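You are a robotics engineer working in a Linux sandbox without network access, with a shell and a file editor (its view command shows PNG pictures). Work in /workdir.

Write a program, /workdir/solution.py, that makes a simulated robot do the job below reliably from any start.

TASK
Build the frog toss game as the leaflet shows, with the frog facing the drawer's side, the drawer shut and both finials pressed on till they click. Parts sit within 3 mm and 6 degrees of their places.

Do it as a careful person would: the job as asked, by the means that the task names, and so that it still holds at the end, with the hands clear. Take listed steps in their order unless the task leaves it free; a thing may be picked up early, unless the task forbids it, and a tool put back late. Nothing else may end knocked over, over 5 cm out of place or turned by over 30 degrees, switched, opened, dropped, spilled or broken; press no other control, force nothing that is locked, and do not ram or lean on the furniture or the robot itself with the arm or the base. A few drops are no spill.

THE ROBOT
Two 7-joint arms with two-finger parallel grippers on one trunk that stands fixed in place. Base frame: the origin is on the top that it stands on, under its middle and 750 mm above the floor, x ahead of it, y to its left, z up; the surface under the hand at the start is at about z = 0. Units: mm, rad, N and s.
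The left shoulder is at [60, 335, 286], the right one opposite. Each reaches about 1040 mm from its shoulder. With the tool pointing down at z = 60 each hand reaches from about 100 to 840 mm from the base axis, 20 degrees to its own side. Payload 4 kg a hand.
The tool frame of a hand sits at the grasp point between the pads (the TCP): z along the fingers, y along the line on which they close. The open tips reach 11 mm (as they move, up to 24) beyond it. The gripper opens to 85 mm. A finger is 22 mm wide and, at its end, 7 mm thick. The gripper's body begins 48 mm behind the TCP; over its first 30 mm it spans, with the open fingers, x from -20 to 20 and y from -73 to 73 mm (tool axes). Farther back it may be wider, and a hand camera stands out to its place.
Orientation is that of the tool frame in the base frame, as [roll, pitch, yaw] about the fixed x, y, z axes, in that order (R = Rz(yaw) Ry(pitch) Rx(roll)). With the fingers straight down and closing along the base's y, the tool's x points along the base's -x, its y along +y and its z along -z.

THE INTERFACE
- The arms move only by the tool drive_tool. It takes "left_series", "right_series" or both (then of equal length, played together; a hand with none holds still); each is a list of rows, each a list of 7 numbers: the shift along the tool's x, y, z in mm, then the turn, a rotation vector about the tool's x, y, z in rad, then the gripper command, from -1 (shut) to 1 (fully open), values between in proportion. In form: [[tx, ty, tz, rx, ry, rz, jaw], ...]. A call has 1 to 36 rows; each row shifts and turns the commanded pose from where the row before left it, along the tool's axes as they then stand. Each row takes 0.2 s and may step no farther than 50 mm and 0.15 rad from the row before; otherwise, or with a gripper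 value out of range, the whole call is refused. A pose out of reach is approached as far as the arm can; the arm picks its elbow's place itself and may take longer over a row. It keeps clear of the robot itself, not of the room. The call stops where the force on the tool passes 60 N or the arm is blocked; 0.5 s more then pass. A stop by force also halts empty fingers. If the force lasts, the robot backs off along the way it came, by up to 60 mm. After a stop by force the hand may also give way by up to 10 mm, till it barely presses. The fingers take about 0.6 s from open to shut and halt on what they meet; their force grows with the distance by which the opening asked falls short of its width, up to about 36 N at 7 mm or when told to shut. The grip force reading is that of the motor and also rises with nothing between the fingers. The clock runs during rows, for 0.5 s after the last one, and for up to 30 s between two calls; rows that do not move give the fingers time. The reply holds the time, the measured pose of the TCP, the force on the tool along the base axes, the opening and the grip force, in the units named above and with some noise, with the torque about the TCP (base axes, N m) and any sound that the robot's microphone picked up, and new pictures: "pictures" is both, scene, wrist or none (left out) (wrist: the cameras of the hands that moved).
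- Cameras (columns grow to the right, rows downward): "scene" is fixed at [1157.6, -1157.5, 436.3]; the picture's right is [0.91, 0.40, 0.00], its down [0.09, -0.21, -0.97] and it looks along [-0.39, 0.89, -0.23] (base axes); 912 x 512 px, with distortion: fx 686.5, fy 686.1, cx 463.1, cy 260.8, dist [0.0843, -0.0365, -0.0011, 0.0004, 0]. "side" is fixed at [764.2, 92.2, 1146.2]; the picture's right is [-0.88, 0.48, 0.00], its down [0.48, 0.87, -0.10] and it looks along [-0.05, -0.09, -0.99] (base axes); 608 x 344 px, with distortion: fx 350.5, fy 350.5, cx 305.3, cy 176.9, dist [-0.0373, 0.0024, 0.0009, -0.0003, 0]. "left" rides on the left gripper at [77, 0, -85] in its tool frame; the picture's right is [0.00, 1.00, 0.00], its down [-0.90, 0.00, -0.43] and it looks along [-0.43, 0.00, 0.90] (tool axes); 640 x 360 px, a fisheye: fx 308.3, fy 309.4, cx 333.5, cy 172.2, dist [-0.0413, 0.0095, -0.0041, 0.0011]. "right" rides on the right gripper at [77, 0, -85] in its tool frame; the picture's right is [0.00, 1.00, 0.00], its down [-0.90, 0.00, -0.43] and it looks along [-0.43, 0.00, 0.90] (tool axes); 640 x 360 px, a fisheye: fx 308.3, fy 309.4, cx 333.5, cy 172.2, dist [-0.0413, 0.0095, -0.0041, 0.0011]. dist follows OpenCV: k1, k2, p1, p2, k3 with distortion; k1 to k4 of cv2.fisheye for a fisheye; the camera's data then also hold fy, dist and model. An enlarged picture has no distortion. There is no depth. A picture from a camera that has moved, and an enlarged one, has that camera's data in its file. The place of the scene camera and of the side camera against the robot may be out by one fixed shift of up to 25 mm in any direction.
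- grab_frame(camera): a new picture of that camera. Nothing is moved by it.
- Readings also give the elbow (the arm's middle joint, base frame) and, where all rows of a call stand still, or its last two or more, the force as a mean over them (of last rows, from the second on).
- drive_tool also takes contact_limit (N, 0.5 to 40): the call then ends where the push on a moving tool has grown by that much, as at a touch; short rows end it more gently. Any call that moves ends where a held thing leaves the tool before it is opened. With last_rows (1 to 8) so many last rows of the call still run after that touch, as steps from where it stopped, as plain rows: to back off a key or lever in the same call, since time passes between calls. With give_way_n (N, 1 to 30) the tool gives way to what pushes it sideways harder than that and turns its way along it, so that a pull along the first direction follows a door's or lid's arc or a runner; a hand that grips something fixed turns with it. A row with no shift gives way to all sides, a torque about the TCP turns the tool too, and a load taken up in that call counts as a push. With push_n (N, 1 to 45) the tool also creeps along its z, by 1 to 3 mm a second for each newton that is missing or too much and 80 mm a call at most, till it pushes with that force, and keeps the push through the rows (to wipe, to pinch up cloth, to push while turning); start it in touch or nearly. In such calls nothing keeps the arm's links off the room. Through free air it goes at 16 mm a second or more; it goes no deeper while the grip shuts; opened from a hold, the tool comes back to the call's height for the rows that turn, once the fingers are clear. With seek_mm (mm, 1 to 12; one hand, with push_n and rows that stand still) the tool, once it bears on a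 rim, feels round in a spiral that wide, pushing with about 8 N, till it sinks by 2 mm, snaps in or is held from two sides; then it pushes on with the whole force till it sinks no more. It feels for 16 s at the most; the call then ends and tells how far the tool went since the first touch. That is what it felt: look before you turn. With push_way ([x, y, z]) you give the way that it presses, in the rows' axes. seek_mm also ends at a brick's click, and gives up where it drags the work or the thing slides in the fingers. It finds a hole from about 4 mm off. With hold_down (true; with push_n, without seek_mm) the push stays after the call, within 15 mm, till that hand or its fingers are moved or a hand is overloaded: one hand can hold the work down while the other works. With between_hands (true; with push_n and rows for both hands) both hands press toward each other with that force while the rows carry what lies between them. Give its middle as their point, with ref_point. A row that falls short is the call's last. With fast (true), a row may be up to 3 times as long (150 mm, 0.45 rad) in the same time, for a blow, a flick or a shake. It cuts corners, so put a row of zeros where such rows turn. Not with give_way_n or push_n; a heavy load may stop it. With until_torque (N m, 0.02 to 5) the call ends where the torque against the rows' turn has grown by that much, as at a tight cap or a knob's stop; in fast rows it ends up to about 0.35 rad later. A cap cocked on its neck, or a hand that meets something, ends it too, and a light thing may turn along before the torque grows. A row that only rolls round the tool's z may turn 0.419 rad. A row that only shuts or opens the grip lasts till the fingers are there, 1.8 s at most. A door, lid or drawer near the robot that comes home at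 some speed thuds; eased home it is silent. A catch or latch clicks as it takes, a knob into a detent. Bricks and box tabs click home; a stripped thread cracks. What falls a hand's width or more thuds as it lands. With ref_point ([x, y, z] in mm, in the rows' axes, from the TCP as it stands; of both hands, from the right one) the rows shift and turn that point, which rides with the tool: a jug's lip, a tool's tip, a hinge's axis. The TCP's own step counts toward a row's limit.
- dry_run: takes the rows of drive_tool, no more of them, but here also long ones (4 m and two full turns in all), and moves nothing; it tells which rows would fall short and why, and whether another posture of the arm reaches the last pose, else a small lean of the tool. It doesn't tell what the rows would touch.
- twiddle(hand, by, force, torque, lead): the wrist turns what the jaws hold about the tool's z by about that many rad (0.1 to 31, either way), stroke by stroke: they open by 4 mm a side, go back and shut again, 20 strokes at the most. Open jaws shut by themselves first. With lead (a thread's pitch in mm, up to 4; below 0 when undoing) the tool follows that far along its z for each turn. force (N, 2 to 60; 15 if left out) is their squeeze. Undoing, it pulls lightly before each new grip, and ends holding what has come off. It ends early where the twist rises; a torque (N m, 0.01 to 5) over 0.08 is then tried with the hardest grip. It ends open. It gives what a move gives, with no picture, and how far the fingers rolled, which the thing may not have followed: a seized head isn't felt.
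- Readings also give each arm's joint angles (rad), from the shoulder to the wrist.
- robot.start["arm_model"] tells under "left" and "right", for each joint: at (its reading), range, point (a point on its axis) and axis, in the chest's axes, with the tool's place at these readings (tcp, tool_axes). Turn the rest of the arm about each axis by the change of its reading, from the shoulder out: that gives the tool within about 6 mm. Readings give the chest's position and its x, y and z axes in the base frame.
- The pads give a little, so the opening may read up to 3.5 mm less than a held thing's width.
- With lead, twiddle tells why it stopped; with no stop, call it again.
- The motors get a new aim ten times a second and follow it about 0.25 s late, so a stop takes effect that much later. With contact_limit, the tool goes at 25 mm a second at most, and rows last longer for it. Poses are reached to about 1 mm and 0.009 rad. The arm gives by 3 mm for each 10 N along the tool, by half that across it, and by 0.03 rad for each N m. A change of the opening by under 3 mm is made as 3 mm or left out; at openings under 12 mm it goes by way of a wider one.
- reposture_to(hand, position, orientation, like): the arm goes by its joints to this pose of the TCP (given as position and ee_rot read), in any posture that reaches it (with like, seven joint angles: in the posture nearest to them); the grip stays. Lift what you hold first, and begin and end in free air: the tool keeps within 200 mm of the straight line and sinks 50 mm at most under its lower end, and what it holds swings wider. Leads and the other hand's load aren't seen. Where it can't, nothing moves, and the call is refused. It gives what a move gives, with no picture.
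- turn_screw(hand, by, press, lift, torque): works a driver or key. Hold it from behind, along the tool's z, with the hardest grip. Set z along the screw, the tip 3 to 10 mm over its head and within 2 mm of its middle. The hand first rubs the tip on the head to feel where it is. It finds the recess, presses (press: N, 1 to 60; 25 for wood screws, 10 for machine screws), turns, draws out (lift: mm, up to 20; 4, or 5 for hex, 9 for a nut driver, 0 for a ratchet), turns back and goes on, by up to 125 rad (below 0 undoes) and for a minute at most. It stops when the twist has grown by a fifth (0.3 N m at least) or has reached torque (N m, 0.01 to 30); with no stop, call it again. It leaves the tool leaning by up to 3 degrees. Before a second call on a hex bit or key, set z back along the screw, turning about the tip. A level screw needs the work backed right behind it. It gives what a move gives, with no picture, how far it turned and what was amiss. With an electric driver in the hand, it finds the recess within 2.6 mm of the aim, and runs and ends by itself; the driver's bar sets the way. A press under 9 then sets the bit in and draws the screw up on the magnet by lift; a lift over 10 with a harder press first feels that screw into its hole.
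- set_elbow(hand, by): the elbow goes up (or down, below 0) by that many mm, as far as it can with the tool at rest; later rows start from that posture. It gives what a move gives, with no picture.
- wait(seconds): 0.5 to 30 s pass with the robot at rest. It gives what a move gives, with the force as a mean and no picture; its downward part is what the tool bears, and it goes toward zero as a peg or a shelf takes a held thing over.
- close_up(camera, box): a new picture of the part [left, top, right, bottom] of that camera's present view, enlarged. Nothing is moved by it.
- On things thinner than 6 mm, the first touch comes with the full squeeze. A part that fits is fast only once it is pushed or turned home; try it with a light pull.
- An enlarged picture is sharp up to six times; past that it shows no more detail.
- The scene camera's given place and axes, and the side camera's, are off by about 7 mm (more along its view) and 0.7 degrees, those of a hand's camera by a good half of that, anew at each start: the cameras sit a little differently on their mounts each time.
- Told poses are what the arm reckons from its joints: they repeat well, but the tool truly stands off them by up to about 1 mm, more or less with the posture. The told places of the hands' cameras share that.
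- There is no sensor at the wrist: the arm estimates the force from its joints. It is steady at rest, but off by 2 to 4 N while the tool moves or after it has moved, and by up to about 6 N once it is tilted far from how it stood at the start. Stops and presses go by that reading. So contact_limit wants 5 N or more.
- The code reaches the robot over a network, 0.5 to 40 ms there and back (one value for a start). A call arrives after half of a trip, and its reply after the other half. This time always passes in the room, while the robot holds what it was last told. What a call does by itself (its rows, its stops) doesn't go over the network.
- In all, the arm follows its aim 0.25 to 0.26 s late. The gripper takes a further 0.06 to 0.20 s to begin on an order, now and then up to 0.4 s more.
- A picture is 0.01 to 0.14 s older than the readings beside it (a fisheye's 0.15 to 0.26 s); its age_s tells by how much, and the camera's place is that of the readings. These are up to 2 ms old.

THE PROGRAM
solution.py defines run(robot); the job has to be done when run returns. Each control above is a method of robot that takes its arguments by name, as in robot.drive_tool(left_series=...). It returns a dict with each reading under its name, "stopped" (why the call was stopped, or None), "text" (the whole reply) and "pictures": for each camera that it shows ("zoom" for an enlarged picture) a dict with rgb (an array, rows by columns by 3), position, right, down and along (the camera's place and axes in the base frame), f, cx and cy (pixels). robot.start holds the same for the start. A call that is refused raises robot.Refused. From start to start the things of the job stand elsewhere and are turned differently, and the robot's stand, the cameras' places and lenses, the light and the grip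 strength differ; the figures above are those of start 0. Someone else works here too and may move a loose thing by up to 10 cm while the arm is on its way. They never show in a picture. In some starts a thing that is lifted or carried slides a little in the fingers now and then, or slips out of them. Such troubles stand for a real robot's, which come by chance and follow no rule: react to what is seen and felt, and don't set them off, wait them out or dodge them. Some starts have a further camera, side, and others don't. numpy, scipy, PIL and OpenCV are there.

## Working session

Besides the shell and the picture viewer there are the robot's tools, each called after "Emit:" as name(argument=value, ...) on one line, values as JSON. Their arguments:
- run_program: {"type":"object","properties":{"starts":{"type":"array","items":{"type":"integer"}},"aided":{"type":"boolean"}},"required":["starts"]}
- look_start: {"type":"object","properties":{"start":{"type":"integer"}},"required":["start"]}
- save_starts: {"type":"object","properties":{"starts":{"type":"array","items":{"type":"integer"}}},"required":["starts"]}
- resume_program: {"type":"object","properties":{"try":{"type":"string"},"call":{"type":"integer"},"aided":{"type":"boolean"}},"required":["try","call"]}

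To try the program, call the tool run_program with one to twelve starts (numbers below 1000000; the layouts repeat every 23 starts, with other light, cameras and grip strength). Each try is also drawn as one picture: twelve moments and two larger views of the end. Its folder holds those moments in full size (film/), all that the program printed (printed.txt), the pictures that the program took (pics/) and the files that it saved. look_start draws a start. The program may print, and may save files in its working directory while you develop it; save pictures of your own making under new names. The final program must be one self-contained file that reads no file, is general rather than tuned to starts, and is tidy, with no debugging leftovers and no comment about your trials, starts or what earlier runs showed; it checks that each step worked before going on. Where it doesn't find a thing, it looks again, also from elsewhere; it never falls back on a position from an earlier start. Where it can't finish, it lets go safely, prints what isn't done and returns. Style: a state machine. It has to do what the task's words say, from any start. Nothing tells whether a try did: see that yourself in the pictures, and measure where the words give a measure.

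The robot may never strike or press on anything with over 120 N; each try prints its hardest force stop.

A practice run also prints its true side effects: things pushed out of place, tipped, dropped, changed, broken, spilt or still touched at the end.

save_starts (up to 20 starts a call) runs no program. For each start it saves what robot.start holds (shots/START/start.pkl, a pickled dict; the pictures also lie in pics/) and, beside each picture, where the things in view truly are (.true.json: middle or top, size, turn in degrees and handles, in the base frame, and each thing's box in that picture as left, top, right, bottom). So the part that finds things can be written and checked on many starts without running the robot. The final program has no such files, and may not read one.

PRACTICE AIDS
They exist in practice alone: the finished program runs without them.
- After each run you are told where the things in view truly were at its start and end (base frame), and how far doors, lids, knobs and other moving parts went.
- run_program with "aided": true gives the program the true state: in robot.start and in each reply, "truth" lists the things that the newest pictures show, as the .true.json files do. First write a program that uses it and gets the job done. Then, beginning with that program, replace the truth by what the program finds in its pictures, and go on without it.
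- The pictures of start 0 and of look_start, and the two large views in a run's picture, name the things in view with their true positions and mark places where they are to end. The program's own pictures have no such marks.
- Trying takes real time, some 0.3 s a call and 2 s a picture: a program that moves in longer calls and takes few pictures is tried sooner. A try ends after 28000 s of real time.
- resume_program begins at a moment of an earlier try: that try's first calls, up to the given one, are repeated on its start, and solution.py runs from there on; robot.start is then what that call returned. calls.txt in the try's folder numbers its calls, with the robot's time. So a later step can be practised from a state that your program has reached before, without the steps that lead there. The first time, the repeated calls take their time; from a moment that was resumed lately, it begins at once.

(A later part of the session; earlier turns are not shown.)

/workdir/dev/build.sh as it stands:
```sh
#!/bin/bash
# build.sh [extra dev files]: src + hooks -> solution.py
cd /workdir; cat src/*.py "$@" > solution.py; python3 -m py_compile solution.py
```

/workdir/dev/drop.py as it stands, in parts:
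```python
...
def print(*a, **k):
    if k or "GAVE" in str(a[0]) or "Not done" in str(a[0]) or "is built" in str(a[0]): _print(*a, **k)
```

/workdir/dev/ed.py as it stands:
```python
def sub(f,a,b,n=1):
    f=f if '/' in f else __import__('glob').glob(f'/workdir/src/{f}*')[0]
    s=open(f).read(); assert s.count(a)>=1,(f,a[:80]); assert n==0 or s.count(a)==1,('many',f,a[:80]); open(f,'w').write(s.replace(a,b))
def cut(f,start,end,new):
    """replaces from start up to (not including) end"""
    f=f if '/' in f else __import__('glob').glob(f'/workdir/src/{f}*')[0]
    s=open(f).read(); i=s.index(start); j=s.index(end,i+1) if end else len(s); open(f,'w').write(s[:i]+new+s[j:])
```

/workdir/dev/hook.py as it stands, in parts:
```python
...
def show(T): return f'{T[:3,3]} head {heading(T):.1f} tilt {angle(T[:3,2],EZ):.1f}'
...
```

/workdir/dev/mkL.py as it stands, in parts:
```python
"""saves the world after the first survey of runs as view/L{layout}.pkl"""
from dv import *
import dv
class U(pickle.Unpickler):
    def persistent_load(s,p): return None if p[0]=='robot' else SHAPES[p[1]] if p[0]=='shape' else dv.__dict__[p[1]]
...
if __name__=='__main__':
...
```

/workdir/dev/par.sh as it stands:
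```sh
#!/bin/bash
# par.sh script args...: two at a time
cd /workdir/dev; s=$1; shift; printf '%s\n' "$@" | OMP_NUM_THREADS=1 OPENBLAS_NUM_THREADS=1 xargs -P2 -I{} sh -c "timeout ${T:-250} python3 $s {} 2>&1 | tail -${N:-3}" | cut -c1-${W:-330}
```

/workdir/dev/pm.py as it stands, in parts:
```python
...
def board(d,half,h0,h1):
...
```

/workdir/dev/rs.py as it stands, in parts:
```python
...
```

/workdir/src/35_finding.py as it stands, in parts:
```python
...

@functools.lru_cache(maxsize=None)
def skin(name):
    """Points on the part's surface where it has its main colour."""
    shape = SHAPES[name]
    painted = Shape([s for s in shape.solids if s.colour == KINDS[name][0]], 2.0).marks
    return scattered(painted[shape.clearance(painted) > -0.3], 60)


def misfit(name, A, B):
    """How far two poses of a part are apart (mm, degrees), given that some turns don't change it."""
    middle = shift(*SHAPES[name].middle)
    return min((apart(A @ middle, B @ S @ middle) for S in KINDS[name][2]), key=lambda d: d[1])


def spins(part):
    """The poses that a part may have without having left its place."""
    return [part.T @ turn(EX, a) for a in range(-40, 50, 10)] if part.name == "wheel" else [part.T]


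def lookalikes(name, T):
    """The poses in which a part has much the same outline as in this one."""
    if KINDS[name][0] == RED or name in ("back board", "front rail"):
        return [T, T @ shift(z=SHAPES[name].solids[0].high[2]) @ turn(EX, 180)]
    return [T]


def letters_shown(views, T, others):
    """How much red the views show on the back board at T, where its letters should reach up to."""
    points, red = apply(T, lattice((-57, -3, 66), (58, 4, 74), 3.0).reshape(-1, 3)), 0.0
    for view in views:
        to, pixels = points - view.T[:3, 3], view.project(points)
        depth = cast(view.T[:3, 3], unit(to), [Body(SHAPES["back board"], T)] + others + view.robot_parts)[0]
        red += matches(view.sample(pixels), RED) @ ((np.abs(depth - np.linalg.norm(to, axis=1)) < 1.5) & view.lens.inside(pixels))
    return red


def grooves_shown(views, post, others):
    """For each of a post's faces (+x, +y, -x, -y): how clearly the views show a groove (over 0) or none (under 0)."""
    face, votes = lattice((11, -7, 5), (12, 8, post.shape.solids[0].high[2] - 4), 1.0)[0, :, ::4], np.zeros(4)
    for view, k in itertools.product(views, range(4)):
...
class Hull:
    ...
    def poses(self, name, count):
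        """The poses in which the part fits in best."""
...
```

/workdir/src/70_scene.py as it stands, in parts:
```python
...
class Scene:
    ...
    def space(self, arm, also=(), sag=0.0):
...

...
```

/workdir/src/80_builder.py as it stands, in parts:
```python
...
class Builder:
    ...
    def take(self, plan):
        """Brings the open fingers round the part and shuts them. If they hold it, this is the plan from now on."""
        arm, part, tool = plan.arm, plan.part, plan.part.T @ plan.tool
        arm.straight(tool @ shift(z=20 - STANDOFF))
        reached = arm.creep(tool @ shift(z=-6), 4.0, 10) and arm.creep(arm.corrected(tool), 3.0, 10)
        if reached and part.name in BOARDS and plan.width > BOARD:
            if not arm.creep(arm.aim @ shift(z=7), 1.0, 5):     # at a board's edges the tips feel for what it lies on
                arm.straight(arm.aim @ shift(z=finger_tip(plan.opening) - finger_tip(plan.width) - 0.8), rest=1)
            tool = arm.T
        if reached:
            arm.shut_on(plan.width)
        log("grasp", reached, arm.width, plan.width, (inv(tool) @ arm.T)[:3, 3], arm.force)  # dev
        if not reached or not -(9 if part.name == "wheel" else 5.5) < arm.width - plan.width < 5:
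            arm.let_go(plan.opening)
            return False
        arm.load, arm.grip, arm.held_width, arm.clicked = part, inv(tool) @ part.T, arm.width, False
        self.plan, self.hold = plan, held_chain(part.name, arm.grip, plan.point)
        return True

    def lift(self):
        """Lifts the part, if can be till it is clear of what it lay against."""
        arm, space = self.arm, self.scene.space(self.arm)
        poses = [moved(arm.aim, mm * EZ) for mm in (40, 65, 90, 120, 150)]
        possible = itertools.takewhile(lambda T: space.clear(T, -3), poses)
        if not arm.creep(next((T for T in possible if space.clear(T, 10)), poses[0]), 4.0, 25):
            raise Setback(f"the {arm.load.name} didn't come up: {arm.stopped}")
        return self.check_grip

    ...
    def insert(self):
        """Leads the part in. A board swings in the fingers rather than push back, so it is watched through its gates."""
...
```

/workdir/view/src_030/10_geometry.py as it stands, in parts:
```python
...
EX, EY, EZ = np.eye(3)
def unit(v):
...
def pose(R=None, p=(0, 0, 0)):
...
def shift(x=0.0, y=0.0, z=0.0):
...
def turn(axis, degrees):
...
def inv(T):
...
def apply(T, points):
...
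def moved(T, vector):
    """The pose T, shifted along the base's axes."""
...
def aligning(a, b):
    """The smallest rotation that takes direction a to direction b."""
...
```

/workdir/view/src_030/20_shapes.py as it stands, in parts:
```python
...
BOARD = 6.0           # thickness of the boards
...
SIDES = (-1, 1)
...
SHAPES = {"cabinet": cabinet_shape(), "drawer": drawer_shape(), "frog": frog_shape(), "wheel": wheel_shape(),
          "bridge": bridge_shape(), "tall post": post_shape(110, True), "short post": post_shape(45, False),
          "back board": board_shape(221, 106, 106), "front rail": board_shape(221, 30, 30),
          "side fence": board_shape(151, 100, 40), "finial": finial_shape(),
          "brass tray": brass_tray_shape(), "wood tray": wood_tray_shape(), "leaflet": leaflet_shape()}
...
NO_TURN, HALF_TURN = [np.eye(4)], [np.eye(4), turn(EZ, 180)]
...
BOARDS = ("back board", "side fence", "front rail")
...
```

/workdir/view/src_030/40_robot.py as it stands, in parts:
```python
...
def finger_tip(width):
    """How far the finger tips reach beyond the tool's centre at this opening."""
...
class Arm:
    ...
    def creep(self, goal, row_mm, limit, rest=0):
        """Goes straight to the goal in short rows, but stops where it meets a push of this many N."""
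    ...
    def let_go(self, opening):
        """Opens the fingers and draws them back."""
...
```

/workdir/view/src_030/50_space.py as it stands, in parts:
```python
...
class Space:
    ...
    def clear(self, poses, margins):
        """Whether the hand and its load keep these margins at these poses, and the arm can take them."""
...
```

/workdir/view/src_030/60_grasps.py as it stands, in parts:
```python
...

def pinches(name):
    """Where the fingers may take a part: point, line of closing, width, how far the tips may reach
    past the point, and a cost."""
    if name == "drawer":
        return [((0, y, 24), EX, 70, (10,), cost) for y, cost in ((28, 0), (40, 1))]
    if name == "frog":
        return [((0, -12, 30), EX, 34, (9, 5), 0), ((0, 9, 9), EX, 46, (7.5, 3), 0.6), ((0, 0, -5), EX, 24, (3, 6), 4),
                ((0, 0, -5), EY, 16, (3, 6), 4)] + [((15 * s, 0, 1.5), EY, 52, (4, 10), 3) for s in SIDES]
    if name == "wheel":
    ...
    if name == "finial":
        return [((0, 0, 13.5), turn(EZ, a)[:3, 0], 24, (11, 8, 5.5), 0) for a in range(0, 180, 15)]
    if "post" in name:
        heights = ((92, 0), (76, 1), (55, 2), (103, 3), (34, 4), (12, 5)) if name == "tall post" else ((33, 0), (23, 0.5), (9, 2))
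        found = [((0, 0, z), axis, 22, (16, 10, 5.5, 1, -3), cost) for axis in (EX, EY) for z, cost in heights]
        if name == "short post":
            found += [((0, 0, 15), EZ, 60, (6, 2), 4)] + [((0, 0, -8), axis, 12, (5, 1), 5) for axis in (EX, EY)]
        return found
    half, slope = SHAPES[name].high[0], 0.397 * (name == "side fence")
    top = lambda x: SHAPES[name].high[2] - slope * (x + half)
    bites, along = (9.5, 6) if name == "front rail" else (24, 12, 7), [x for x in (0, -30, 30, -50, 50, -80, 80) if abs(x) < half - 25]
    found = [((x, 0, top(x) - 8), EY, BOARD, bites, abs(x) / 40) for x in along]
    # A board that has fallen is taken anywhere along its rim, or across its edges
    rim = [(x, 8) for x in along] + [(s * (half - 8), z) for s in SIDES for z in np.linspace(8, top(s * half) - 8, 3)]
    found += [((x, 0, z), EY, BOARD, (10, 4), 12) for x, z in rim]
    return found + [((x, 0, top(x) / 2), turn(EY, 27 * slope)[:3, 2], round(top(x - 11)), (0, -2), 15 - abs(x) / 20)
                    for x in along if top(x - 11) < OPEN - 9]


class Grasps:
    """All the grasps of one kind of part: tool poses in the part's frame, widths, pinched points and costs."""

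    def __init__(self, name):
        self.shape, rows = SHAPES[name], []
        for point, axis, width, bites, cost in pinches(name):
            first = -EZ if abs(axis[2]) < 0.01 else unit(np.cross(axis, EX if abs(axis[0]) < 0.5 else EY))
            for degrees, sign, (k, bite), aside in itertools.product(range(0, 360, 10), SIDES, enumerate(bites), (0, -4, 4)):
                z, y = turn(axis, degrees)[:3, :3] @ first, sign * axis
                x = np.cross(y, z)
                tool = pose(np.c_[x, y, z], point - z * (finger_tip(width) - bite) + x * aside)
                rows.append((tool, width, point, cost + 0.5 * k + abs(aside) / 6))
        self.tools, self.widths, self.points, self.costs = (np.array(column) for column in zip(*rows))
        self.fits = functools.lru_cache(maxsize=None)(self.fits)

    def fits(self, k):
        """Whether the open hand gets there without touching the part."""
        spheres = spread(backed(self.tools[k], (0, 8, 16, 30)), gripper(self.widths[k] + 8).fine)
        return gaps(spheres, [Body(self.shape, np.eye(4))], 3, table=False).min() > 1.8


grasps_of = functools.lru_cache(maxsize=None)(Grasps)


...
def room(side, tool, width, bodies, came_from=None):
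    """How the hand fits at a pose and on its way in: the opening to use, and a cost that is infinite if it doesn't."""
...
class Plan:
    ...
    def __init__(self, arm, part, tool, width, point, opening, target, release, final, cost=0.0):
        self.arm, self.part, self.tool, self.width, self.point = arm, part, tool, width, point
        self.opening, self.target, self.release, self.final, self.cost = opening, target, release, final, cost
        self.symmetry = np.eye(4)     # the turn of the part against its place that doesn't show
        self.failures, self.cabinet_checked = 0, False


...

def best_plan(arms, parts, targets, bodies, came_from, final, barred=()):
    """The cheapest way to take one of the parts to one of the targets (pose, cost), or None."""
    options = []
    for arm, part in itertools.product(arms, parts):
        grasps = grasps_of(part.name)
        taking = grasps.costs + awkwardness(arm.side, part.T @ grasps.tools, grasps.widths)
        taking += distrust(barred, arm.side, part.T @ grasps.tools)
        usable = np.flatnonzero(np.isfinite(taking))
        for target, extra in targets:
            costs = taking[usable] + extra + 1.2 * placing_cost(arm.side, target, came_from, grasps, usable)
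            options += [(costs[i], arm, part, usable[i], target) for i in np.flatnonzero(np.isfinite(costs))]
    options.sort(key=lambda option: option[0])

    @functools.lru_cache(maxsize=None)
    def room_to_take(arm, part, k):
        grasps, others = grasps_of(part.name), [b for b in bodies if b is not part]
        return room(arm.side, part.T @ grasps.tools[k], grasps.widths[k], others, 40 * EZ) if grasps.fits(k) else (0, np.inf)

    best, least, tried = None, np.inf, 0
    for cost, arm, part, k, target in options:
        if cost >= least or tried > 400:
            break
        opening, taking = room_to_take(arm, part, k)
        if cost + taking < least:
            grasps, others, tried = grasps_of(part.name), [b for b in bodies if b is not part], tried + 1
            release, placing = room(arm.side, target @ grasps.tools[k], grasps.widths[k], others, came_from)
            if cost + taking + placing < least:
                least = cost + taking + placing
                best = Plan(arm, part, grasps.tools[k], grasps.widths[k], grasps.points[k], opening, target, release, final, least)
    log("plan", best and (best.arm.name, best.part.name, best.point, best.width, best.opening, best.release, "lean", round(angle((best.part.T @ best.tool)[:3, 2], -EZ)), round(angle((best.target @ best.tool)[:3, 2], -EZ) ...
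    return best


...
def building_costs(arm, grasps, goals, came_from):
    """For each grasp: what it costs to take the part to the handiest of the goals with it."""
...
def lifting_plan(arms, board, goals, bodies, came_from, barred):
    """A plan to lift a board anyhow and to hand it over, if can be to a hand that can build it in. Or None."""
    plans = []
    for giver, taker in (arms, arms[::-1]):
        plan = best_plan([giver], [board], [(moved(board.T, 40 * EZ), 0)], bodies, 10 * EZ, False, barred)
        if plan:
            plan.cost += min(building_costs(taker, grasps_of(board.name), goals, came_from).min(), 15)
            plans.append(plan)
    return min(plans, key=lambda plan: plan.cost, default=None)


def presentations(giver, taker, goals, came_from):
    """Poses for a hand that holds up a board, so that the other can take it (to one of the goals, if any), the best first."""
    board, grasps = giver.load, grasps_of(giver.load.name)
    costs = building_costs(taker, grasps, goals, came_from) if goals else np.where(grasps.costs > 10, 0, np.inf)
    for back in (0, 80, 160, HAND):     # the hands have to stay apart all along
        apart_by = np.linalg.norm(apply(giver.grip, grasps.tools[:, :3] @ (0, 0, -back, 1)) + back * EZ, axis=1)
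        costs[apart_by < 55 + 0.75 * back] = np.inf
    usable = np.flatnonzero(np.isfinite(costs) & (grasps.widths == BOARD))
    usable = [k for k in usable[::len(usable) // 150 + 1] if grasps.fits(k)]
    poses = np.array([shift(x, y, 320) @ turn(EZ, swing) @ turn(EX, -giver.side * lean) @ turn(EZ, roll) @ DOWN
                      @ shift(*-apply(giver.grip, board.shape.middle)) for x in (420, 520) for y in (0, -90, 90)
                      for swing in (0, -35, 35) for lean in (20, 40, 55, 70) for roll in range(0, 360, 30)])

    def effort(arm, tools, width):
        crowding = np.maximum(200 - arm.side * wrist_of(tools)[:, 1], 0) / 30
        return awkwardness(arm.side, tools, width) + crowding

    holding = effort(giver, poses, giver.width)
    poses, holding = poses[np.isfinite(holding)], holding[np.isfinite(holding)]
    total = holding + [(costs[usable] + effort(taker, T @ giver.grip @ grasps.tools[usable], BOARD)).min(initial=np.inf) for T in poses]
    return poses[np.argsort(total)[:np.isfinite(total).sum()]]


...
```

Emit:
run_program(starts=[200,201,202,203,204,205,206,207])

```text
start 200: the program ran to its end; ended at 1256 s after 883 calls; force stops 0; side effects: none; picture: runs/031_start200/film.png
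truly, at the start (base frame, mm): frog game cabinet middle [429.0, -40.0, 48.0], turned 79.0 degrees; short post middle [386.0, 305.0, 38.0], turned -38.0 degrees; short post middle [479.0, 195.0, 40.0], turned 81.0 degrees; tall post middle [544.0, 186.0, 77.0], turned 81.0 degrees; tall post middle [608.0, 176.0, 77.0], turned 81.0 degrees; back board middle [549.0, 382.0, 61.0], turned 171.0 degrees; front rail middle [542.0, 341.0, 23.0], turned 171.0 degrees; side fence middle [570.0, 294.0, 58.0], turned 171.0 degrees; side fence middle [564.0, 252.0, 58.0], turned 171.0 degrees; brass bridge middle [655.0, -494.0, 27.0], turned 108.0 degrees; brass bridge middle [594.0, -402.0, 31.0], turned -91.0 degrees; brass frog middle [610.0, -227.0, 36.0], turned -137.0 degrees; paddle wheel middle [562.0, -321.0, 30.0], turned 90.0 degrees; token drawer middle [424.0, -364.0, 30.0], turned 90.0 degrees; finial middle [562.0, -456.0, 20.0], turned 90.0 degrees; finial middle [691.0, -325.0, 12.0], turned 114.0 degrees
truly, at the end (base frame, mm): frog game cabinet middle [427.0, -40.0, 48.0], turned 79.0 degrees; short post middle [528.0, 59.0, 83.0], turned 169.0 degrees; short post middle [485.0, -169.0, 83.0], turned 79.0 degrees; tall post middle [325.0, -139.0, 120.0], turned -11.0 degrees; tall post middle [369.0, 89.0, 120.0], turned -101.0 degrees; back board middle [347.0, -24.0, 121.0], turned 79.0 degrees; front rail middle [506.0, -55.0, 83.0], turned -101.0 degrees; side fence middle [449.0, 74.0, 118.0], turned 169.0 degrees; side fence middle [405.0, -154.0, 118.0], turned 169.0 degrees; brass bridge middle [474.0, 16.0, 82.0], turned -100.0 degrees; brass bridge middle [451.0, -109.0, 82.0], turned 79.0 degrees; brass frog middle [395.0, -34.0, 88.0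], turned 80.0 degrees; paddle wheel middle [467.0, -47.0, 88.0], turned -101.0 degrees; token drawer middle [462.0, -46.0, 32.0], turned 79.0 degrees; finial middle [325.0, -139.0, 190.0], turned -94.0 degrees; finial middle [369.0, 89.0, 190.0], turned 71.0 degrees
The game is built.

start 201: the program ran to its end; ended at 1458 s after 1019 calls; force stops 0; side effects: none; picture: runs/031_start201/film.png
truly, at the start (base frame, mm): frog game cabinet middle [496.0, 56.0, 48.0], turned -163.0 degrees; short post middle [450.0, 369.0, 38.0], turned 65.0 degrees; short post middle [577.0, 271.0, 23.0], turned 140.0 degrees; tall post middle [593.0, 240.0, 77.0], turned 87.0 degrees; tall post middle [657.0, 236.0, 77.0], turned 87.0 degrees; back board middle [578.0, 436.0, 61.0], turned 177.0 degrees; front rail middle [576.0, 394.0, 23.0], turned 177.0 degrees; side fence middle [608.0, 350.0, 58.0], turned 177.0 degrees; side fence middle [606.0, 308.0, 58.0], turned 177.0 degrees; brass bridge middle [631.0, -392.0, 27.0], turned -147.0 degrees; brass bridge middle [627.0, -267.0, 34.0], turned 92.0 degrees; brass frog middle [704.0, -219.0, 30.0], turned -38.0 degrees; paddle wheel middle [561.0, -234.0, 30.0], turned 92.0 degrees; token drawer middle [452.0, -267.0, 30.0], turned 92.0 degrees; finial middle [576.0, -386.0, 20.0], turned -102.0 degrees; finial middle [661.0, -297.0, 20.0], turned 90.0 degrees
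truly, at the end (base frame, mm): frog game cabinet middle [477.0, 63.0, 48.0], turned -10.0 degrees; short post middle [349.0, 3.0, 83.0], turned -9.0 degrees; short post middle [578.0, -36.0, 83.0], turned 81.0 degrees; tall post middle [605.0, 124.0, 120.0], turned 170.0 degrees; tall post middle [376.0, 163.0, 120.0], turned -99.0 degrees; back board middle [491.0, 144.0, 121.0], turned -10.0 degrees; front rail middle [464.0, -17.0, 83.0], turned 170.0 degrees; side fence middle [363.0, 83.0, 118.0], turned 81.0 degrees; side fence middle [591.0, 44.0, 118.0], turned 80.0 degrees; brass bridge middle [534.0, 17.0, 82.0], turned 171.0 degrees; brass bridge middle [408.0, 39.0, 82.0], turned -10.0 degrees; brass frog middle [482.0, 96.0, 88.0], turned -10.0 degrees; paddle wheel middle [471.0, 24.0, 88.0], turned -10.0 degrees; token drawer middle [471.0, 28.0, 32.0], turned -10.0 degrees; finial middle [376.0, 163.0, 190.0], turned -18.0 degrees; finial middle [605.0, 124.0, 190.0], turned 129.0 degrees
The game is built.

start 202: the program ran to its end; ended at 1756 s after 1164 calls; force stops 0; side effects: none; picture: runs/031_start202/film.png
truly, at the start (base frame, mm): frog game cabinet middle [565.0, 12.0, 48.0], turned 8.0 degrees; short post middle [464.0, 296.0, 38.0], turned -142.0 degrees; short post middle [671.0, 164.0, 30.0], turned -96.0 degrees; tall post middle [630.0, 207.0, 77.0], turned 94.0 degrees; tall post middle [695.0, 211.0, 77.0], turned 94.0 degrees; back board middle [592.0, 399.0, 61.0], turned -176.0 degrees; front rail middle [594.0, 358.0, 23.0], turned -176.0 degrees; side fence middle [632.0, 318.0, 58.0], turned -176.0 degrees; side fence middle [635.0, 276.0, 58.0], turned -176.0 degrees; brass bridge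 middle [681.0, -399.0, 14.0], turned 77.0 degrees; brass bridge middle [713.0, -259.0, 10.0], turned -36.0 degrees; brass frog middle [604.0, -218.0, 38.0], turned 77.0 degrees; paddle wheel middle [578.0, -312.0, 30.0], turned 96.0 degrees; token drawer middle [472.0, -354.0, 30.0], turned 96.0 degrees; finial middle [638.0, -446.0, 20.0], turned 173.0 degrees; finial middle [689.0, -319.0, 20.0], turned -151.0 degrees
truly, at the end (base frame, mm): frog game cabinet middle [450.0, 31.0, 48.0], turned 0.0 degrees; short post middle [566.0, -50.0, 83.0], turned 89.0 degrees; short post middle [334.0, -50.0, 83.0], turned 0.0 degrees; tall post middle [334.0, 112.0, 120.0], turned -90.0 degrees; tall post middle [566.0, 112.0, 120.0], turned -180.0 degrees; back board middle [450.0, 112.0, 121.0], turned 0.0 degrees; front rail middle [450.0, -50.0, 83.0], turned 180.0 degrees; side fence middle [334.0, 31.0, 118.0], turned 90.0 degrees; side fence middle [566.0, 31.0, 118.0], turned 90.0 degrees; brass bridge middle [514.0, -5.0, 82.0], turned 0.0 degrees; brass bridge middle [386.0, -5.0, 82.0], turned 180.0 degrees; brass frog middle [450.0, 64.0, 88.0], turned 1.0 degrees; paddle wheel middle [451.0, -9.0, 88.0], turned 180.0 degrees; token drawer middle [450.0, -4.0, 32.0], turned 0.0 degrees; finial middle [566.0, 112.0, 190.0], turned 152.0 degrees; finial middle [334.0, 112.0, 190.0], turned 37.0 degrees
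The game is built.

start 203: the program ran to its end; ended at 1482 s after 1010 calls; force stops 0; side effects: none; picture: runs/031_start203/film.png
truly, at the start (base frame, mm): frog game cabinet middle [579.0, 13.0, 48.0], turned -96.0 degrees; short post middle [445.0, 321.0, 38.0], turned 3.0 degrees; short post middle [538.0, 222.0, 40.0], turned 88.0 degrees; tall post middle [603.0, 220.0, 77.0], turned 88.0 degrees; tall post middle [668.0, 217.0, 77.0], turned 88.0 degrees; back board middle [585.0, 415.0, 61.0], turned 178.0 degrees; front rail middle [584.0, 373.0, 23.0], turned 178.0 degrees; side fence middle [617.0, 330.0, 58.0], turned 178.0 degrees; side fence middle [615.0, 288.0, 58.0], turned 178.0 degrees; brass bridge middle [646.0, -420.0, 27.0], turned -87.0 degrees; brass bridge middle [720.0, -352.0, 27.0], turned -2.0 degrees; brass frog middle [761.0, -244.0, 17.0], turned -89.0 degrees; paddle wheel middle [588.0, -275.0, 30.0], turned 92.0 degrees; token drawer middle [479.0, -308.0, 30.0], turned 92.0 degrees; finial middle [566.0, -456.0, 11.0], turned -176.0 degrees; finial middle [591.0, -354.0, 20.0], turned 92.0 degrees
truly, at the end (base frame, mm): frog game cabinet middle [469.0, 29.0, 48.0], turned -10.0 degrees; short post middle [570.0, -71.0, 83.0], turned 80.0 degrees; short post middle [341.0, -30.0, 83.0], turned -10.0 degrees; tall post middle [369.0, 129.0, 120.0], turned -100.0 degrees; tall post middle [598.0, 89.0, 120.0], turned 170.0 degrees; back board middle [483.0, 109.0, 121.0], turned -10.0 degrees; front rail middle [455.0, -50.0, 83.0], turned -10.0 degrees; side fence middle [584.0, 9.0, 118.0], turned 80.0 degrees; side fence middle [355.0, 50.0, 118.0], turned 80.0 degrees; brass bridge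 middle [526.0, -17.0, 82.0], turned -10.0 degrees; brass bridge middle [400.0, 4.0, 82.0], turned -10.0 degrees; brass frog middle [474.0, 62.0, 88.0], turned -10.0 degrees; paddle wheel middle [462.0, -10.0, 88.0], turned -10.0 degrees; token drawer middle [463.0, -6.0, 32.0], turned -10.0 degrees; finial middle [598.0, 89.0, 190.0], turned -83.0 degrees; finial middle [369.0, 129.0, 190.0], turned -88.0 degrees
The game is built.

start 204: the program ran to its end; ended at 1351 s after 867 calls; force stops 0; side effects: none; picture: runs/031_start204/film.png
truly, at the start (base frame, mm): frog game cabinet middle [485.0, 51.0, 48.0], turned 167.0 degrees; short post middle [461.0, 231.0, 38.0], turned -157.0 degrees; short post middle [573.0, 172.0, 11.0], turned -151.0 degrees; tall post middle [638.0, 258.0, 77.0], turned 91.0 degrees; tall post middle [703.0, 258.0, 77.0], turned 91.0 degrees; back board middle [612.0, 453.0, 61.0], turned -179.0 degrees; front rail middle [612.0, 411.0, 23.0], turned -179.0 degrees; side fence middle [647.0, 369.0, 58.0], turned -179.0 degrees; side fence middle [648.0, 327.0, 58.0], turned -179.0 degrees; brass bridge middle [715.0, -343.0, 27.0], turned -10.0 degrees; brass bridge middle [638.0, -303.0, 31.0], turned -156.0 degrees; brass frog middle [662.0, -103.0, 27.0], turned 176.0 degrees; paddle wheel middle [614.0, -231.0, 30.0], turned 88.0 degrees; token drawer middle [485.0, -309.0, 30.0], turned 87.0 degrees; finial middle [610.0, -366.0, 20.0], turned 88.0 degrees; finial middle [470.0, -166.0, 20.0], turned -178.0 degrees
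truly, at the end (base frame, mm): frog game cabinet middle [470.0, 21.0, 48.0], turned 0.0 degrees; short post middle [354.0, -60.0, 83.0], turned 1.0 degrees; short post middle [586.0, -59.0, 83.0], turned 90.0 degrees; tall post middle [586.0, 103.0, 120.0], turned -180.0 degrees; tall post middle [353.0, 102.0, 120.0], turned -90.0 degrees; back board middle [470.0, 102.0, 121.0], turned 0.0 degrees; front rail middle [470.0, -60.0, 83.0], turned 0.0 degrees; side fence middle [586.0, 21.0, 118.0], turned 90.0 degrees; side fence middle [354.0, 21.0, 118.0], turned 90.0 degrees; brass bridge middle [534.0, -14.0, 82.0], turned 0.0 degrees; brass bridge middle [406.0, -15.0, 82.0], turned -179.0 degrees; brass frog middle [470.0, 55.0, 88.0], turned 0.0 degrees; paddle wheel middle [471.0, -19.0, 88.0], turned -180.0 degrees; token drawer middle [469.0, -14.0, 32.0], turned 0.0 degrees; finial middle [353.0, 102.0, 190.0], turned 126.0 degrees; finial middle [586.0, 103.0, 190.0], turned 26.0 degrees
The game is built.

start 205: the program ran to its end; ended at 1793 s after 1254 calls; force stops 0; side effects: none; picture: runs/031_start205/film.png
truly, at the start (base frame, mm): frog game cabinet middle [474.0, 4.0, 48.0], turned -179.0 degrees; short post middle [408.0, 348.0, 38.0], turned -94.0 degrees; short post middle [611.0, 434.0, 30.0], turned 76.0 degrees; tall post middle [563.0, 209.0, 77.0], turned 86.0 degrees; tall post middle [628.0, 204.0, 77.0], turned 86.0 degrees; back board middle [552.0, 405.0, 61.0], turned 176.0 degrees; front rail middle [549.0, 363.0, 23.0], turned 176.0 degrees; side fence middle [581.0, 319.0, 58.0], turned 176.0 degrees; side fence middle [578.0, 277.0, 58.0], turned 176.0 degrees; brass bridge middle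 [630.0, -369.0, 27.0], turned -176.0 degrees; brass bridge middle [599.0, -254.0, 24.0], turned 9.0 degrees; brass frog middle [526.0, -183.0, 38.0], turned 28.0 degrees; paddle wheel middle [509.0, -287.0, 30.0], turned 101.0 degrees; token drawer middle [407.0, -337.0, 30.0], turned 101.0 degrees; finial middle [651.0, -448.0, 12.0], turned -177.0 degrees; finial middle [603.0, -227.0, 20.0], turned 41.0 degrees
truly, at the end (base frame, mm): frog game cabinet middle [442.0, 11.0, 48.0], turned 70.0 degrees; short post middle [557.0, 93.0, 83.0], turned 161.0 degrees; short post middle [480.0, -126.0, 83.0], turned 70.0 degrees; tall post middle [405.0, 147.0, 120.0], turned -110.0 degrees; tall post middle [327.0, -71.0, 120.0], turned -20.0 degrees; back board middle [366.0, 38.0, 121.0], turned -110.0 degrees; front rail middle [519.0, -17.0, 83.0], turned 71.0 degrees; side fence middle [481.0, 120.0, 118.0], turned 160.0 degrees; side fence middle [403.0, -98.0, 118.0], turned 161.0 degrees; brass bridge middle [455.0, -62.0, 82.0], turned -109.0 degrees; brass bridge middle [498.0, 59.0, 82.0], turned 70.0 degrees; brass frog middle [411.0, 22.0, 88.0], turned 70.0 degrees; paddle wheel middle [480.0, -3.0, 88.0], turned -110.0 degrees; token drawer middle [475.0, -1.0, 32.0], turned 70.0 degrees; finial middle [405.0, 147.0, 190.0], turned -6.0 degrees; finial middle [327.0, -71.0, 190.0], turned 52.0 degrees
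The game is built.

start 206: the program ran to its end; ended at 1392 s after 988 calls; force stops 0; side effects: none; picture: runs/031_start206/film.png
truly, at the start (base frame, mm): frog game cabinet middle [597.0, -45.0, 48.0], turned 83.0 degrees; short post middle [419.0, 143.0, 38.0], turned 81.0 degrees; short post middle [553.0, 384.0, 30.0], turned -92.0 degrees; tall post middle [579.0, 160.0, 77.0], turned 87.0 degrees; tall post middle [644.0, 157.0, 77.0], turned 87.0 degrees; back board middle [563.0, 356.0, 61.0], turned 177.0 degrees; front rail middle [561.0, 314.0, 23.0], turned 177.0 degrees; side fence middle [594.0, 271.0, 58.0], turned 177.0 degrees; side fence middle [592.0, 229.0, 58.0], turned 177.0 degrees; brass bridge middle [659.0, -415.0, 27.0], turned 166.0 degrees; brass bridge middle [647.0, -347.0, 27.0], turned 137.0 degrees; brass frog middle [572.0, -276.0, 40.0], turned 101.0 degrees; paddle wheel middle [514.0, -338.0, 30.0], turned 101.0 degrees; token drawer middle [412.0, -389.0, 30.0], turned 101.0 degrees; finial middle [553.0, -209.0, 11.0], turned -162.0 degrees; finial middle [593.0, -360.0, 20.0], turned 20.0 degrees
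truly, at the end (base frame, mm): frog game cabinet middle [429.0, -41.0, 48.0], turned 80.0 degrees; short post middle [489.0, -170.0, 83.0], turned 80.0 degrees; short post middle [529.0, 59.0, 83.0], turned 170.0 degrees; tall post middle [369.0, 88.0, 120.0], turned -100.0 degrees; tall post middle [329.0, -141.0, 120.0], turned -10.0 degrees; back board middle [569.0, 416.0, 14.0], turned 172.0 degrees; front rail middle [509.0, -56.0, 83.0], turned -100.0 degrees; side fence middle [409.0, -156.0, 118.0], turned 170.0 degrees; side fence middle [450.0, 74.0, 118.0], turned 170.0 degrees; brass bridge middle [453.0, -110.0, 82.0], turned -100.0 degrees; brass bridge middle [476.0, 16.0, 82.0], turned -99.0 degrees; brass frog middle [397.0, -35.0, 88.0], turned 80.0 degrees; paddle wheel middle [469.0, -48.0, 88.0], turned -100.0 degrees; token drawer middle [464.0, -47.0, 32.0], turned 80.0 degrees; finial middle [369.0, 88.0, 190.0], turned -105.0 degrees; finial middle [329.0, -141.0, 190.0], turned 132.0 degrees
GAVE UP back board
The game is built.

start 207: the program ran to its end; ended at 1689 s after 1021 calls; force stops 0; side effects: none; picture: runs/031_start207/film.png
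truly, at the start (base frame, mm): frog game cabinet middle [558.0, 54.0, 48.0], turned 105.0 degrees; short post middle [510.0, 260.0, 40.0], turned 90.0 degrees; short post middle [515.0, 301.0, 38.0], turned 5.0 degrees; tall post middle [635.0, 260.0, 77.0], turned 90.0 degrees; tall post middle [700.0, 260.0, 77.0], turned 90.0 degrees; back board middle [610.0, 455.0, 61.0], turned 180.0 degrees; front rail middle [610.0, 413.0, 23.0], turned 180.0 degrees; side fence middle [645.0, 371.0, 58.0], turned 180.0 degrees; side fence middle [645.0, 329.0, 58.0], turned 180.0 degrees; brass bridge middle [728.0, -381.0, 27.0], turned -81.0 degrees; brass bridge middle [686.0, -226.0, 31.0], turned 155.0 degrees; brass frog middle [683.0, -173.0, 40.0], turned 88.0 degrees; paddle wheel middle [613.0, -221.0, 30.0], turned 88.0 degrees; token drawer middle [502.0, -247.0, 30.0], turned 88.0 degrees; finial middle [597.0, -396.0, 12.0], turned -4.0 degrees; finial middle [611.0, -301.0, 20.0], turned 88.0 degrees
truly, at the end (base frame, mm): frog game cabinet middle [490.0, 69.0, 48.0], turned -10.0 degrees; short post middle [362.0, 9.0, 83.0], turned -11.0 degrees; short post middle [590.0, -31.0, 83.0], turned 80.0 degrees; tall post middle [390.0, 169.0, 120.0], turned -100.0 degrees; tall post middle [618.0, 129.0, 120.0], turned 170.0 degrees; back board middle [518.0, 201.0, 47.0], turned -1.0 degrees; front rail middle [475.0, -11.0, 83.0], turned -10.0 degrees; side fence middle [376.0, 89.0, 118.0], turned 80.0 degrees; side fence middle [604.0, 48.0, 118.0], turned 80.0 degrees; brass bridge middle [547.0, 22.0, 82.0], turned -10.0 degrees; brass bridge middle [420.0, 44.0, 82.0], turned 170.0 degrees; brass frog middle [495.0, 102.0, 88.0], turned -10.0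 degrees; paddle wheel middle [484.0, 30.0, 88.0], turned -10.0 degrees; token drawer middle [484.0, 34.0, 32.0], turned -10.0 degrees; finial middle [618.0, 129.0, 190.0], turned 180.0 degrees; finial middle [390.0, 169.0, 190.0], turned 20.0 degrees
GAVE UP back board
The game is built.
```

```bash
cd /workdir && dev/build.sh dev/hook.py; for s in 200 201 202 203 204 205 206 207; do echo "$s: $(grep -E 'DROP|SETBACK|STATE (hand_over|free_part)|EXCEPTION|GAVE' runs/031_start$s/log.txt | grep -v -E 'dropped for the test|slipped out' | sed -E 's/^\[ *[0-9.]+ #([0-9]+)\] /\1 /; s/ row .*//; s/SETBACK //; s/STATE //; s/(hand_over|free_part) .*/\1/' | cut -c1-60 | tr '\n' ';')"; done
```

```text
200: 96 DROP drawer;296 the tall post didn't go in;410 DROP back board;460 DROP front rail;546 hand_over;596 DROP side fence;655 hand_over;711 DROP side fence;763 hand_over;
201: 136 DROP drawer;163 the cabinet isn't where it was;508 DROP back board;637 DROP front rail;663 DROP side fence;700 no grasp was found;700 free_part;716 no grasp was found;716 free_part;743 the fingers missed the side fence;756 no grasp was found;756 free_part;782 the fingers missed the side fence;806 hand_over;863 DROP side fence;
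202: 124 DROP drawer;367 the right arm was stopped on its way: stopped in;541 the left arm was stopped on its way: stopped in;666 DROP back board;702 the back board didn't go in;733 DROP front rail;784 hand_over;829 the side fence didn't come up: stopped in;850 DROP side fence;922 DROP side fence;961 hand_over;1046 the right arm was stopped on its way: stopped in;
203: 124 DROP drawer;344 the bridge didn't go in;494 DROP back board;574 hand_over;620 DROP front rail;692 DROP side fence;747 DROP side fence;858 the fingers missed the side fence;880 hand_over;
204: 144 DROP drawer;287 the bridge didn't go in;506 DROP back board;548 DROP front rail;602 DROP side fence;698 DROP side fence;746 hand_over;
205: 131 DROP drawer;226 the fingers missed the wheel;496 DROP back board;550 the fingers missed the back board;569 the fingers missed the back board;609 the front rail isn't where it was;627 the fingers missed the front rail;648 DROP front rail;704 the fingers missed the front rail;726 hand_over;765 the side fence isn't where it was;814 DROP side fence;882 the left hand has no clear way;1046 DROP side fence;1072 no grasp was found;1072 free_part;1101 hand_over;1123 hand_over;
206: 127 DROP drawer;437 DROP back board;473 no grasp was found;473 free_part;496 no grasp was found;496 free_part;517 no grasp was found;517 free_part;526 no grasp was found;526 free_part;544 no grasp was found;544 free_part;560 no grasp was found;560 free_part;576 no grasp was found;576 free_part;585 no grasp was found;585 free_part;603 no grasp was found;603 GAVE UP back board;613 DROP front rail;659 hand_over;709 DROP side fence;793 DROP side fence;
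207: 91 the cabinet isn't where it was;140 DROP drawer;439 DROP back board;475 no grasp was found;475 free_part;491 no grasp was found;491 free_part;507 no grasp was found;507 free_part;523 no grasp was found;523 free_part;539 no grasp was found;539 free_part;555 no grasp was found;555 free_part;571 no grasp was found;571 free_part;587 no grasp was found;587 free_part;603 no grasp was found;603 GAVE UP back board;613 DROP front rail;660 hand_over;664 the other hand can't take the front rail;669 hand_over;701 the front rail didn't go in;732 DROP side fence;787 DROP side fence;885 hand_over;
```

```bash
cd /workdir/dev && python3 rs.py 031_start206:473 031_start206:600 031_start207:475 031_start207:600 | cut -c1-220; cd ..; grep -E "dragged|look again|STATE free" runs/031_start206/log.txt | awk -F'#' '$2+0>470 && $2+0<604' | cut -c1-140 | head -20;  grep -E "dragged|look again" runs/031_start207/log.txt | awk -F'#' '$2+0>470 && $2+0<604' | cut -c1-140 | head
```

```text
031_start206:473 back board (array([569., 414.,  14.]), 'y-axis', array([-0.03, -0.2 , -0.98]), 'z-axis', array([ 0.15,  0.97, -0.2 ])) []
031_start206:600 back board (array([569., 414.,  15.]), 'y-axis', array([-0.03, -0.19, -0.98]), 'z-axis', array([ 0.15,  0.97, -0.19])) []
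031_start207:475 back board (array([515., 202.,  47.]), 'y-axis', array([0.09, 0.52, 0.85]), 'z-axis', array([ 0.02, -0.86,  0.52])) []
031_start207:600 back board (array([518., 201.,  48.]), 'y-axis', array([0.09, 0.51, 0.86]), 'z-axis', array([ 0.04, -0.86,  0.51])) []
[ 627.8 #473] STATE free_part back board
[ 644.3 #479] dragged [25.98 15.    0.  ] [-0.55  0.72 -9.08] [-0.9 -2.2  1.7]
[ 658.8 #496] look again back board 0.89 [29.87  0.3 ]
[ 658.8 #496] STATE free_part back board
[ 673.2 #502] dragged [25.98 15.    0.  ] [-0.13 -0.27 -7.27] [-0.8  0.   0. ]
[ 686.8 #517] look again back board 0.89 [30.28  0.22]
[ 686.8 #517] STATE free_part back board
[ 717.2 #526] STATE free_part back board
[ 734.3 #532] dragged [21.21 21.21  0.  ] [-0.09 -0.37 -7.57] [-0.6 -2.   0.5]
[ 746.4 #544] look again back board 0.91 [28.83  1.08]
[ 746.4 #544] STATE free_part back board
[ 761.5 #550] dragged [25.98 15.    0.  ] [-0.02 -0.13 -7.27] [-2.5 -0.6  1. ]
[ 771.5 #560] look again back board 0.91 [30.3   0.13]
[ 771.5 #560] STATE free_part back board
[ 786.0 #566] dragged [25.98 15.    0.  ] [-0.23 -0.28 -7.79] [-2.  -1.1  0.3]
[ 794.1 #576] look again back board 0.84 [30.    0.17]
[ 794.1 #576] STATE free_part back board
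[ 826.8 #585] STATE free_part back board
[ 845.1 #591] dragged [25.98 15.    0.  ] [ 0.81 -0.37 -8.04] [-0.7 -1.3  0.6]
[ 856.8 #603] look again back board 0.91 [29.17  1.08]
[ 682.5 #481] dragged [75.  0.  0.] [-1.12 -0.37 -8.7 ] [-3.1 -0.7  0.1]
[ 692.7 #491] look again back board 0.84 [74.73  0.37]
[ 726.5 #497] dragged [110.   0.   0.] [-0.58 -0.3  -7.34] [-2.1  0.4  0.6]
[ 737.0 #507] look again back board 0.9 [109.75   0.29]
[ 770.9 #513] dragged [110.   0.   0.] [-0.7   0.22 -9.25] [-1.9 -1.8  1.1]
[ 780.7 #523] look again back board 0.82 [110.88   0.48]
[ 814.8 #529] dragged [75.  0.  0.] [-1.11  0.22 -9.65] [-4.  -2.7  0.4]
[ 824.7 #539] look again back board 0.83 [73.23  0.44]
[ 859.5 #545] dragged [75.  0.  0.] [-0.89 -0.06 -9.16] [-3.9 -1.9  1.4]
[ 869.3 #555] look again back board 0.84 [74.36  0.09]
```

View /workdir/view/a.png

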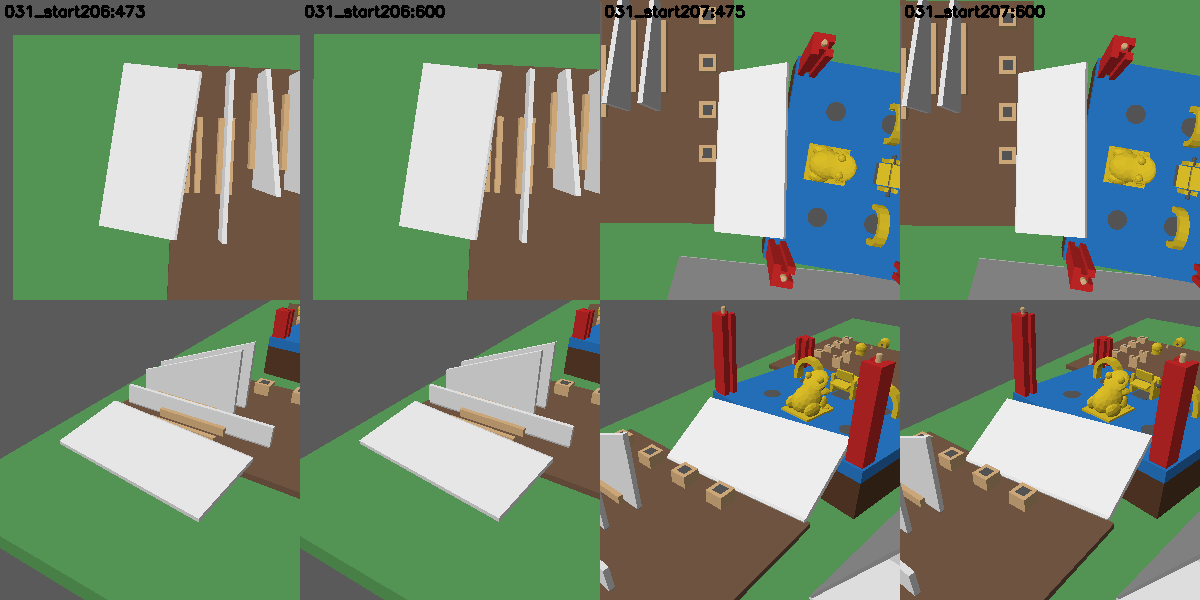

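```bash
cd /workdir && grep -h -A0 " grasp True" runs/031_start20[0-3]/log.txt | awk '$6==6.0 || $7==6.0 || $7==6' | cut -c1-60 | head -8; cp -r src view/src_031; python3 - <<'E'
import sys; sys.path.insert(0,'dev')
from ed import *
cut('60','class Grasps:','    def fits(self, k):','''class Grasps:
    """Grasps of one kind of part: tool poses in the part's frame, widths, pinched points and costs."""

    def __init__(self, name, rows):
        self.shape = SHAPES[name]
        self.tools, self.widths, self.points, self.costs = (np.array(column) for column in zip(*rows))
        self.fits = functools.lru_cache(maxsize=None)(self.fits)

''')
sub('60','''grasps_of = functools.lru_cache(maxsize=None)(Grasps)
''','''@functools.lru_cache(maxsize=None)
def grasps_of(name):
    """The pinches of a part, with the fingers coming from all sides."""
    rows = []
    for point, axis, width, bites, cost in pinches(name):
        first = -EZ if abs(axis[2]) < 0.01 else unit(np.cross(axis, EX if abs(axis[0]) < 0.5 else EY))
        for degrees, sign, (k, bite), aside in itertools.product(range(0, 360, 10), SIDES, enumerate(bites), (0, -4, 4)):
            z, y = turn(axis, degrees)[:3, :3] @ first, sign * axis
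            x = np.cross(y, z)
            tool = pose(np.c_[x, y, z], point - z * (finger_tip(width) - bite) + x * aside)
            rows.append((tool, width, point, cost + 0.5 * k + abs(aside) / 6))
    return Grasps(name, rows)


@functools.lru_cache(maxsize=None)
def scoops_of(name):
    """Slanting pinches all round a board's rim, for where it stands too little off the ground for a square one.
    The board swings into line with the fingers as it is lifted."""
    half, rows = SHAPES[name].high[0], []
    outline = np.array([(-half, 0, 0), (half, 0, 0), (half, 0, board_top(name, half)), (-half, 0, board_top(name, -half))])
    for a, b in zip(outline, np.roll(outline, -1, axis=0)):
        along, length = unit(b - a), np.linalg.norm(b - a)
        inward = np.cross(along, EY)
        for mm, bite, swing, slant in itertools.product(np.linspace(9, length - 9, int(length / 9)), (12, 9), (0, -20, 20),
                                                        (-15, 15, -25, 25, -35, 35, -45, 45)):
            rise, tips = (bite + abs(swing) / 5) * np.sin(np.radians(slant)), a + mm * along + bite * inward
            width = int(BOARD + abs(rise) + 1)
            tool = (pose(np.c_[np.cross(EY, inward), EY, inward], tips) @ turn(EY, swing) @ turn(EX, slant)
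                    @ shift(0, 1.5 * np.sign(slant) - rise / 2, -finger_tip(width)))
            cost = abs(slant) / 10 + abs(swing) / 15 + (12 - bite) / 2 + np.linalg.norm(tips - SHAPES[name].middle) / 40
            rows += [(tool @ flip, width, tips - inward * bite / 2, cost) for flip in HALF_TURN]
    return Grasps(name, rows)


def squared(tool, width):
    """The grasp that a slanting pinch becomes once the board has swung into line."""
    turned = aligning(tool[:3, 1], np.sign(tool[1, 1]) * EY) @ tool
    return pose(turned[:3, :3], apply(tool, finger_tip(width) * EZ) * [1, 0, 1]) @ shift(z=-finger_tip(BOARD))
''')
sub('60','''    half, slope = SHAPES[name].high[0], 0.397 * (name == "side fence")
    top = lambda x: SHAPES[name].high[2] - slope * (x + half)
''','''    half, top = SHAPES[name].high[0], functools.partial(board_top, name)
''')
sub('60','turn(EY, 27 * slope)[:3, 2]','turn(EY, 10.7 * (name == "side fence"))[:3, 2]')
sub('60','''def pinches(name):''','''def board_top(name, x):
    """The height of a board at a place along its length."""
    half, _, height = SHAPES[name].high
    return height - 0.397 * (name == "side fence") * (x + half)


def pinches(name):''')
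sub('60','def best_plan(arms, parts, targets, bodies, came_from, final, barred=()):','def best_plan(arms, parts, targets, bodies, came_from, final, barred=(), choice=grasps_of):')
sub('60','''    options = []
    for arm, part in itertools.product(arms, parts):
        grasps = grasps_of(part.name)
''','''    options, grasps = [], choice(parts[0].name)
    for arm, part in itertools.product(arms, parts):
''')
sub('60','''        grasps, others = grasps_of(part.name), [b for b in bodies if b is not part]
        return room(''','''        others = [b for b in bodies if b is not part]
        return room(''')
sub('60','''            grasps, others, tried = grasps_of(part.name), [b for b in bodies if b is not part], tried + 1
''','''            others, tried = [b for b in bodies if b is not part], tried + 1
''')
cut('60','    plans = []\n    for giver, taker','def presentations','''    plans, up = [], [(moved(board.T, 40 * EZ), 0)]
    for choice in (grasps_of, scoops_of):
        for giver, taker in (arms, arms[::-1]) if not plans else ():
            plan = best_plan([giver], [board], up, bodies, 10 * EZ, False, barred, choice)
            if plan:
                plan.cost += min(building_costs(taker, grasps_of(board.name), goals, came_from).min(), 15)
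                plan.slanting = choice is scoops_of
                plans.append(plan)
    return min(plans, key=lambda plan: plan.cost, default=None)


''')
sub('60','self.failures, self.cabinet_checked = 0, False','self.failures, self.cabinet_checked, self.slanting = 0, False, False')
sub('80','if reached and part.name in BOARDS and plan.width > BOARD:','if reached and part.name in BOARDS and plan.width > BOARD and not plan.slanting:')
sub('80','''        if not reached or not -(9 if part.name == "wheel" else 5.5) < arm.width - plan.width < 5:
            arm.let_go(plan.opening)
            return False
        arm.load, arm.grip, arm.held_width, arm.clicked = part, inv(tool) @ part.T, arm.width, False
''','''        least = BOARD - 5.5 if plan.slanting else plan.width - (9 if part.name == "wheel" else 5.5)
        if not reached or not least < arm.width < plan.width + 5:
            arm.let_go(plan.opening)
            return False
        arm.load, arm.grip, arm.held_width, arm.clicked = part, inv(tool) @ part.T, arm.width, False
        if plan.slanting:
            arm.grip, arm.held_width = inv(squared(plan.tool, plan.width)), BOARD - 2
''')
sub('80','''        poses = [moved(arm.aim, mm * EZ) for mm in (40, 65, 90, 120, 150)]
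        possible = itertools.takewhile(lambda T: space.clear(T, -3), poses)
        if not arm.creep(next((T for T in possible if space.clear(T, 10)), poses[0]), 4.0, 25):''','''        poses = [moved(arm.aim, mm * EZ) for mm in (40, 65, 90, 120, 150) + (185, 220, 255) * self.plan.slanting]
        possible = poses if self.plan.slanting else itertools.takewhile(lambda T: space.clear(T, -3), poses)
        if not arm.creep(next((T for T in possible if space.clear(T, 10)), poses[0]), 4.0, 25):''')
E
cd dev; cat > t39.py <<'E'
from t33 import *
for n in ('back board','side fence'):
    t=time.time(); g=scoops_of(n); ks=np.arange(0,len(g.tools),37); f=np.array([g.fits(k) for k in ks]); print(n,len(g.tools),f.mean(),g.widths.min(),g.widths.max(),round(time.time()-t,1))
    k=ks[f][5]; print(show(g.tools[k]),show(squared(g.tools[k],g.widths[k])),g.points[k])
E
python3 t39.py; N=2 T=500 ./par.sh t33.py 031_start206:473 031_start207:475
```

```text
[ 562.4 #409] grasp True 6.1 6.0 [ 0.02 -0.05  0.17] [ 1.2  
[ 594.5 #430] grasp True 6.1 6.0 [ 0.1  -0.17  0.34] [0.2 0.
[ 642.4 #457] grasp True 6.1 6.0 [ 0.36 -0.26  0.66] [-0.4  
[ 781.1 #560] grasp True 6.1 6.0 [ 0.29 -0.15  0.3 ] [2.2 0.
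[ 827.0 #591] grasp True 6.1 6.0 [0.33 0.35 0.44] [-0.1  2. 
[ 941.6 #668] grasp True 6.1 6.0 [ 0.03 -0.1  -0.03] [ 0.6 -
[ 997.9 #706] grasp True 6.1 6.0 [ 0.04 -0.13 -0.26] [-0.5  
[1066.2 #756] grasp True 6.1 6.0 [-0.03 -0.29  0.52] [ 1.2 -
back board 6720 1.0 9 18 0.5
[-99.97 -12.22 -11.04] rot [ -28.86  -51.6  -163.66] head 180.00 tilt 39.67 [-101.47    0.    -15.17] rot [ 31.26  -0.   177.27] head 180.00 tilt 20.00 [-92.67   0.     4.5 ]
side fence 4704 1.0 9 18 0.3
[-64.93 -12.22 -11.04] rot [ -28.86  -51.6  -163.66] head 180.00 tilt 39.67 [-66.43   0.   -15.17] rot [ 31.26  -0.   177.27] head -180.00 tilt 20.00 [-57.63   0.     4.5 ]
== 031_start206:473 back board DONE ['hold_up', 'carry'] cpu 15 [] 
== 031_start207:475 back board DONE ['hold_up', 'hold_up', 'carry'] cpu 38 ['plan_step 27s'] 
```

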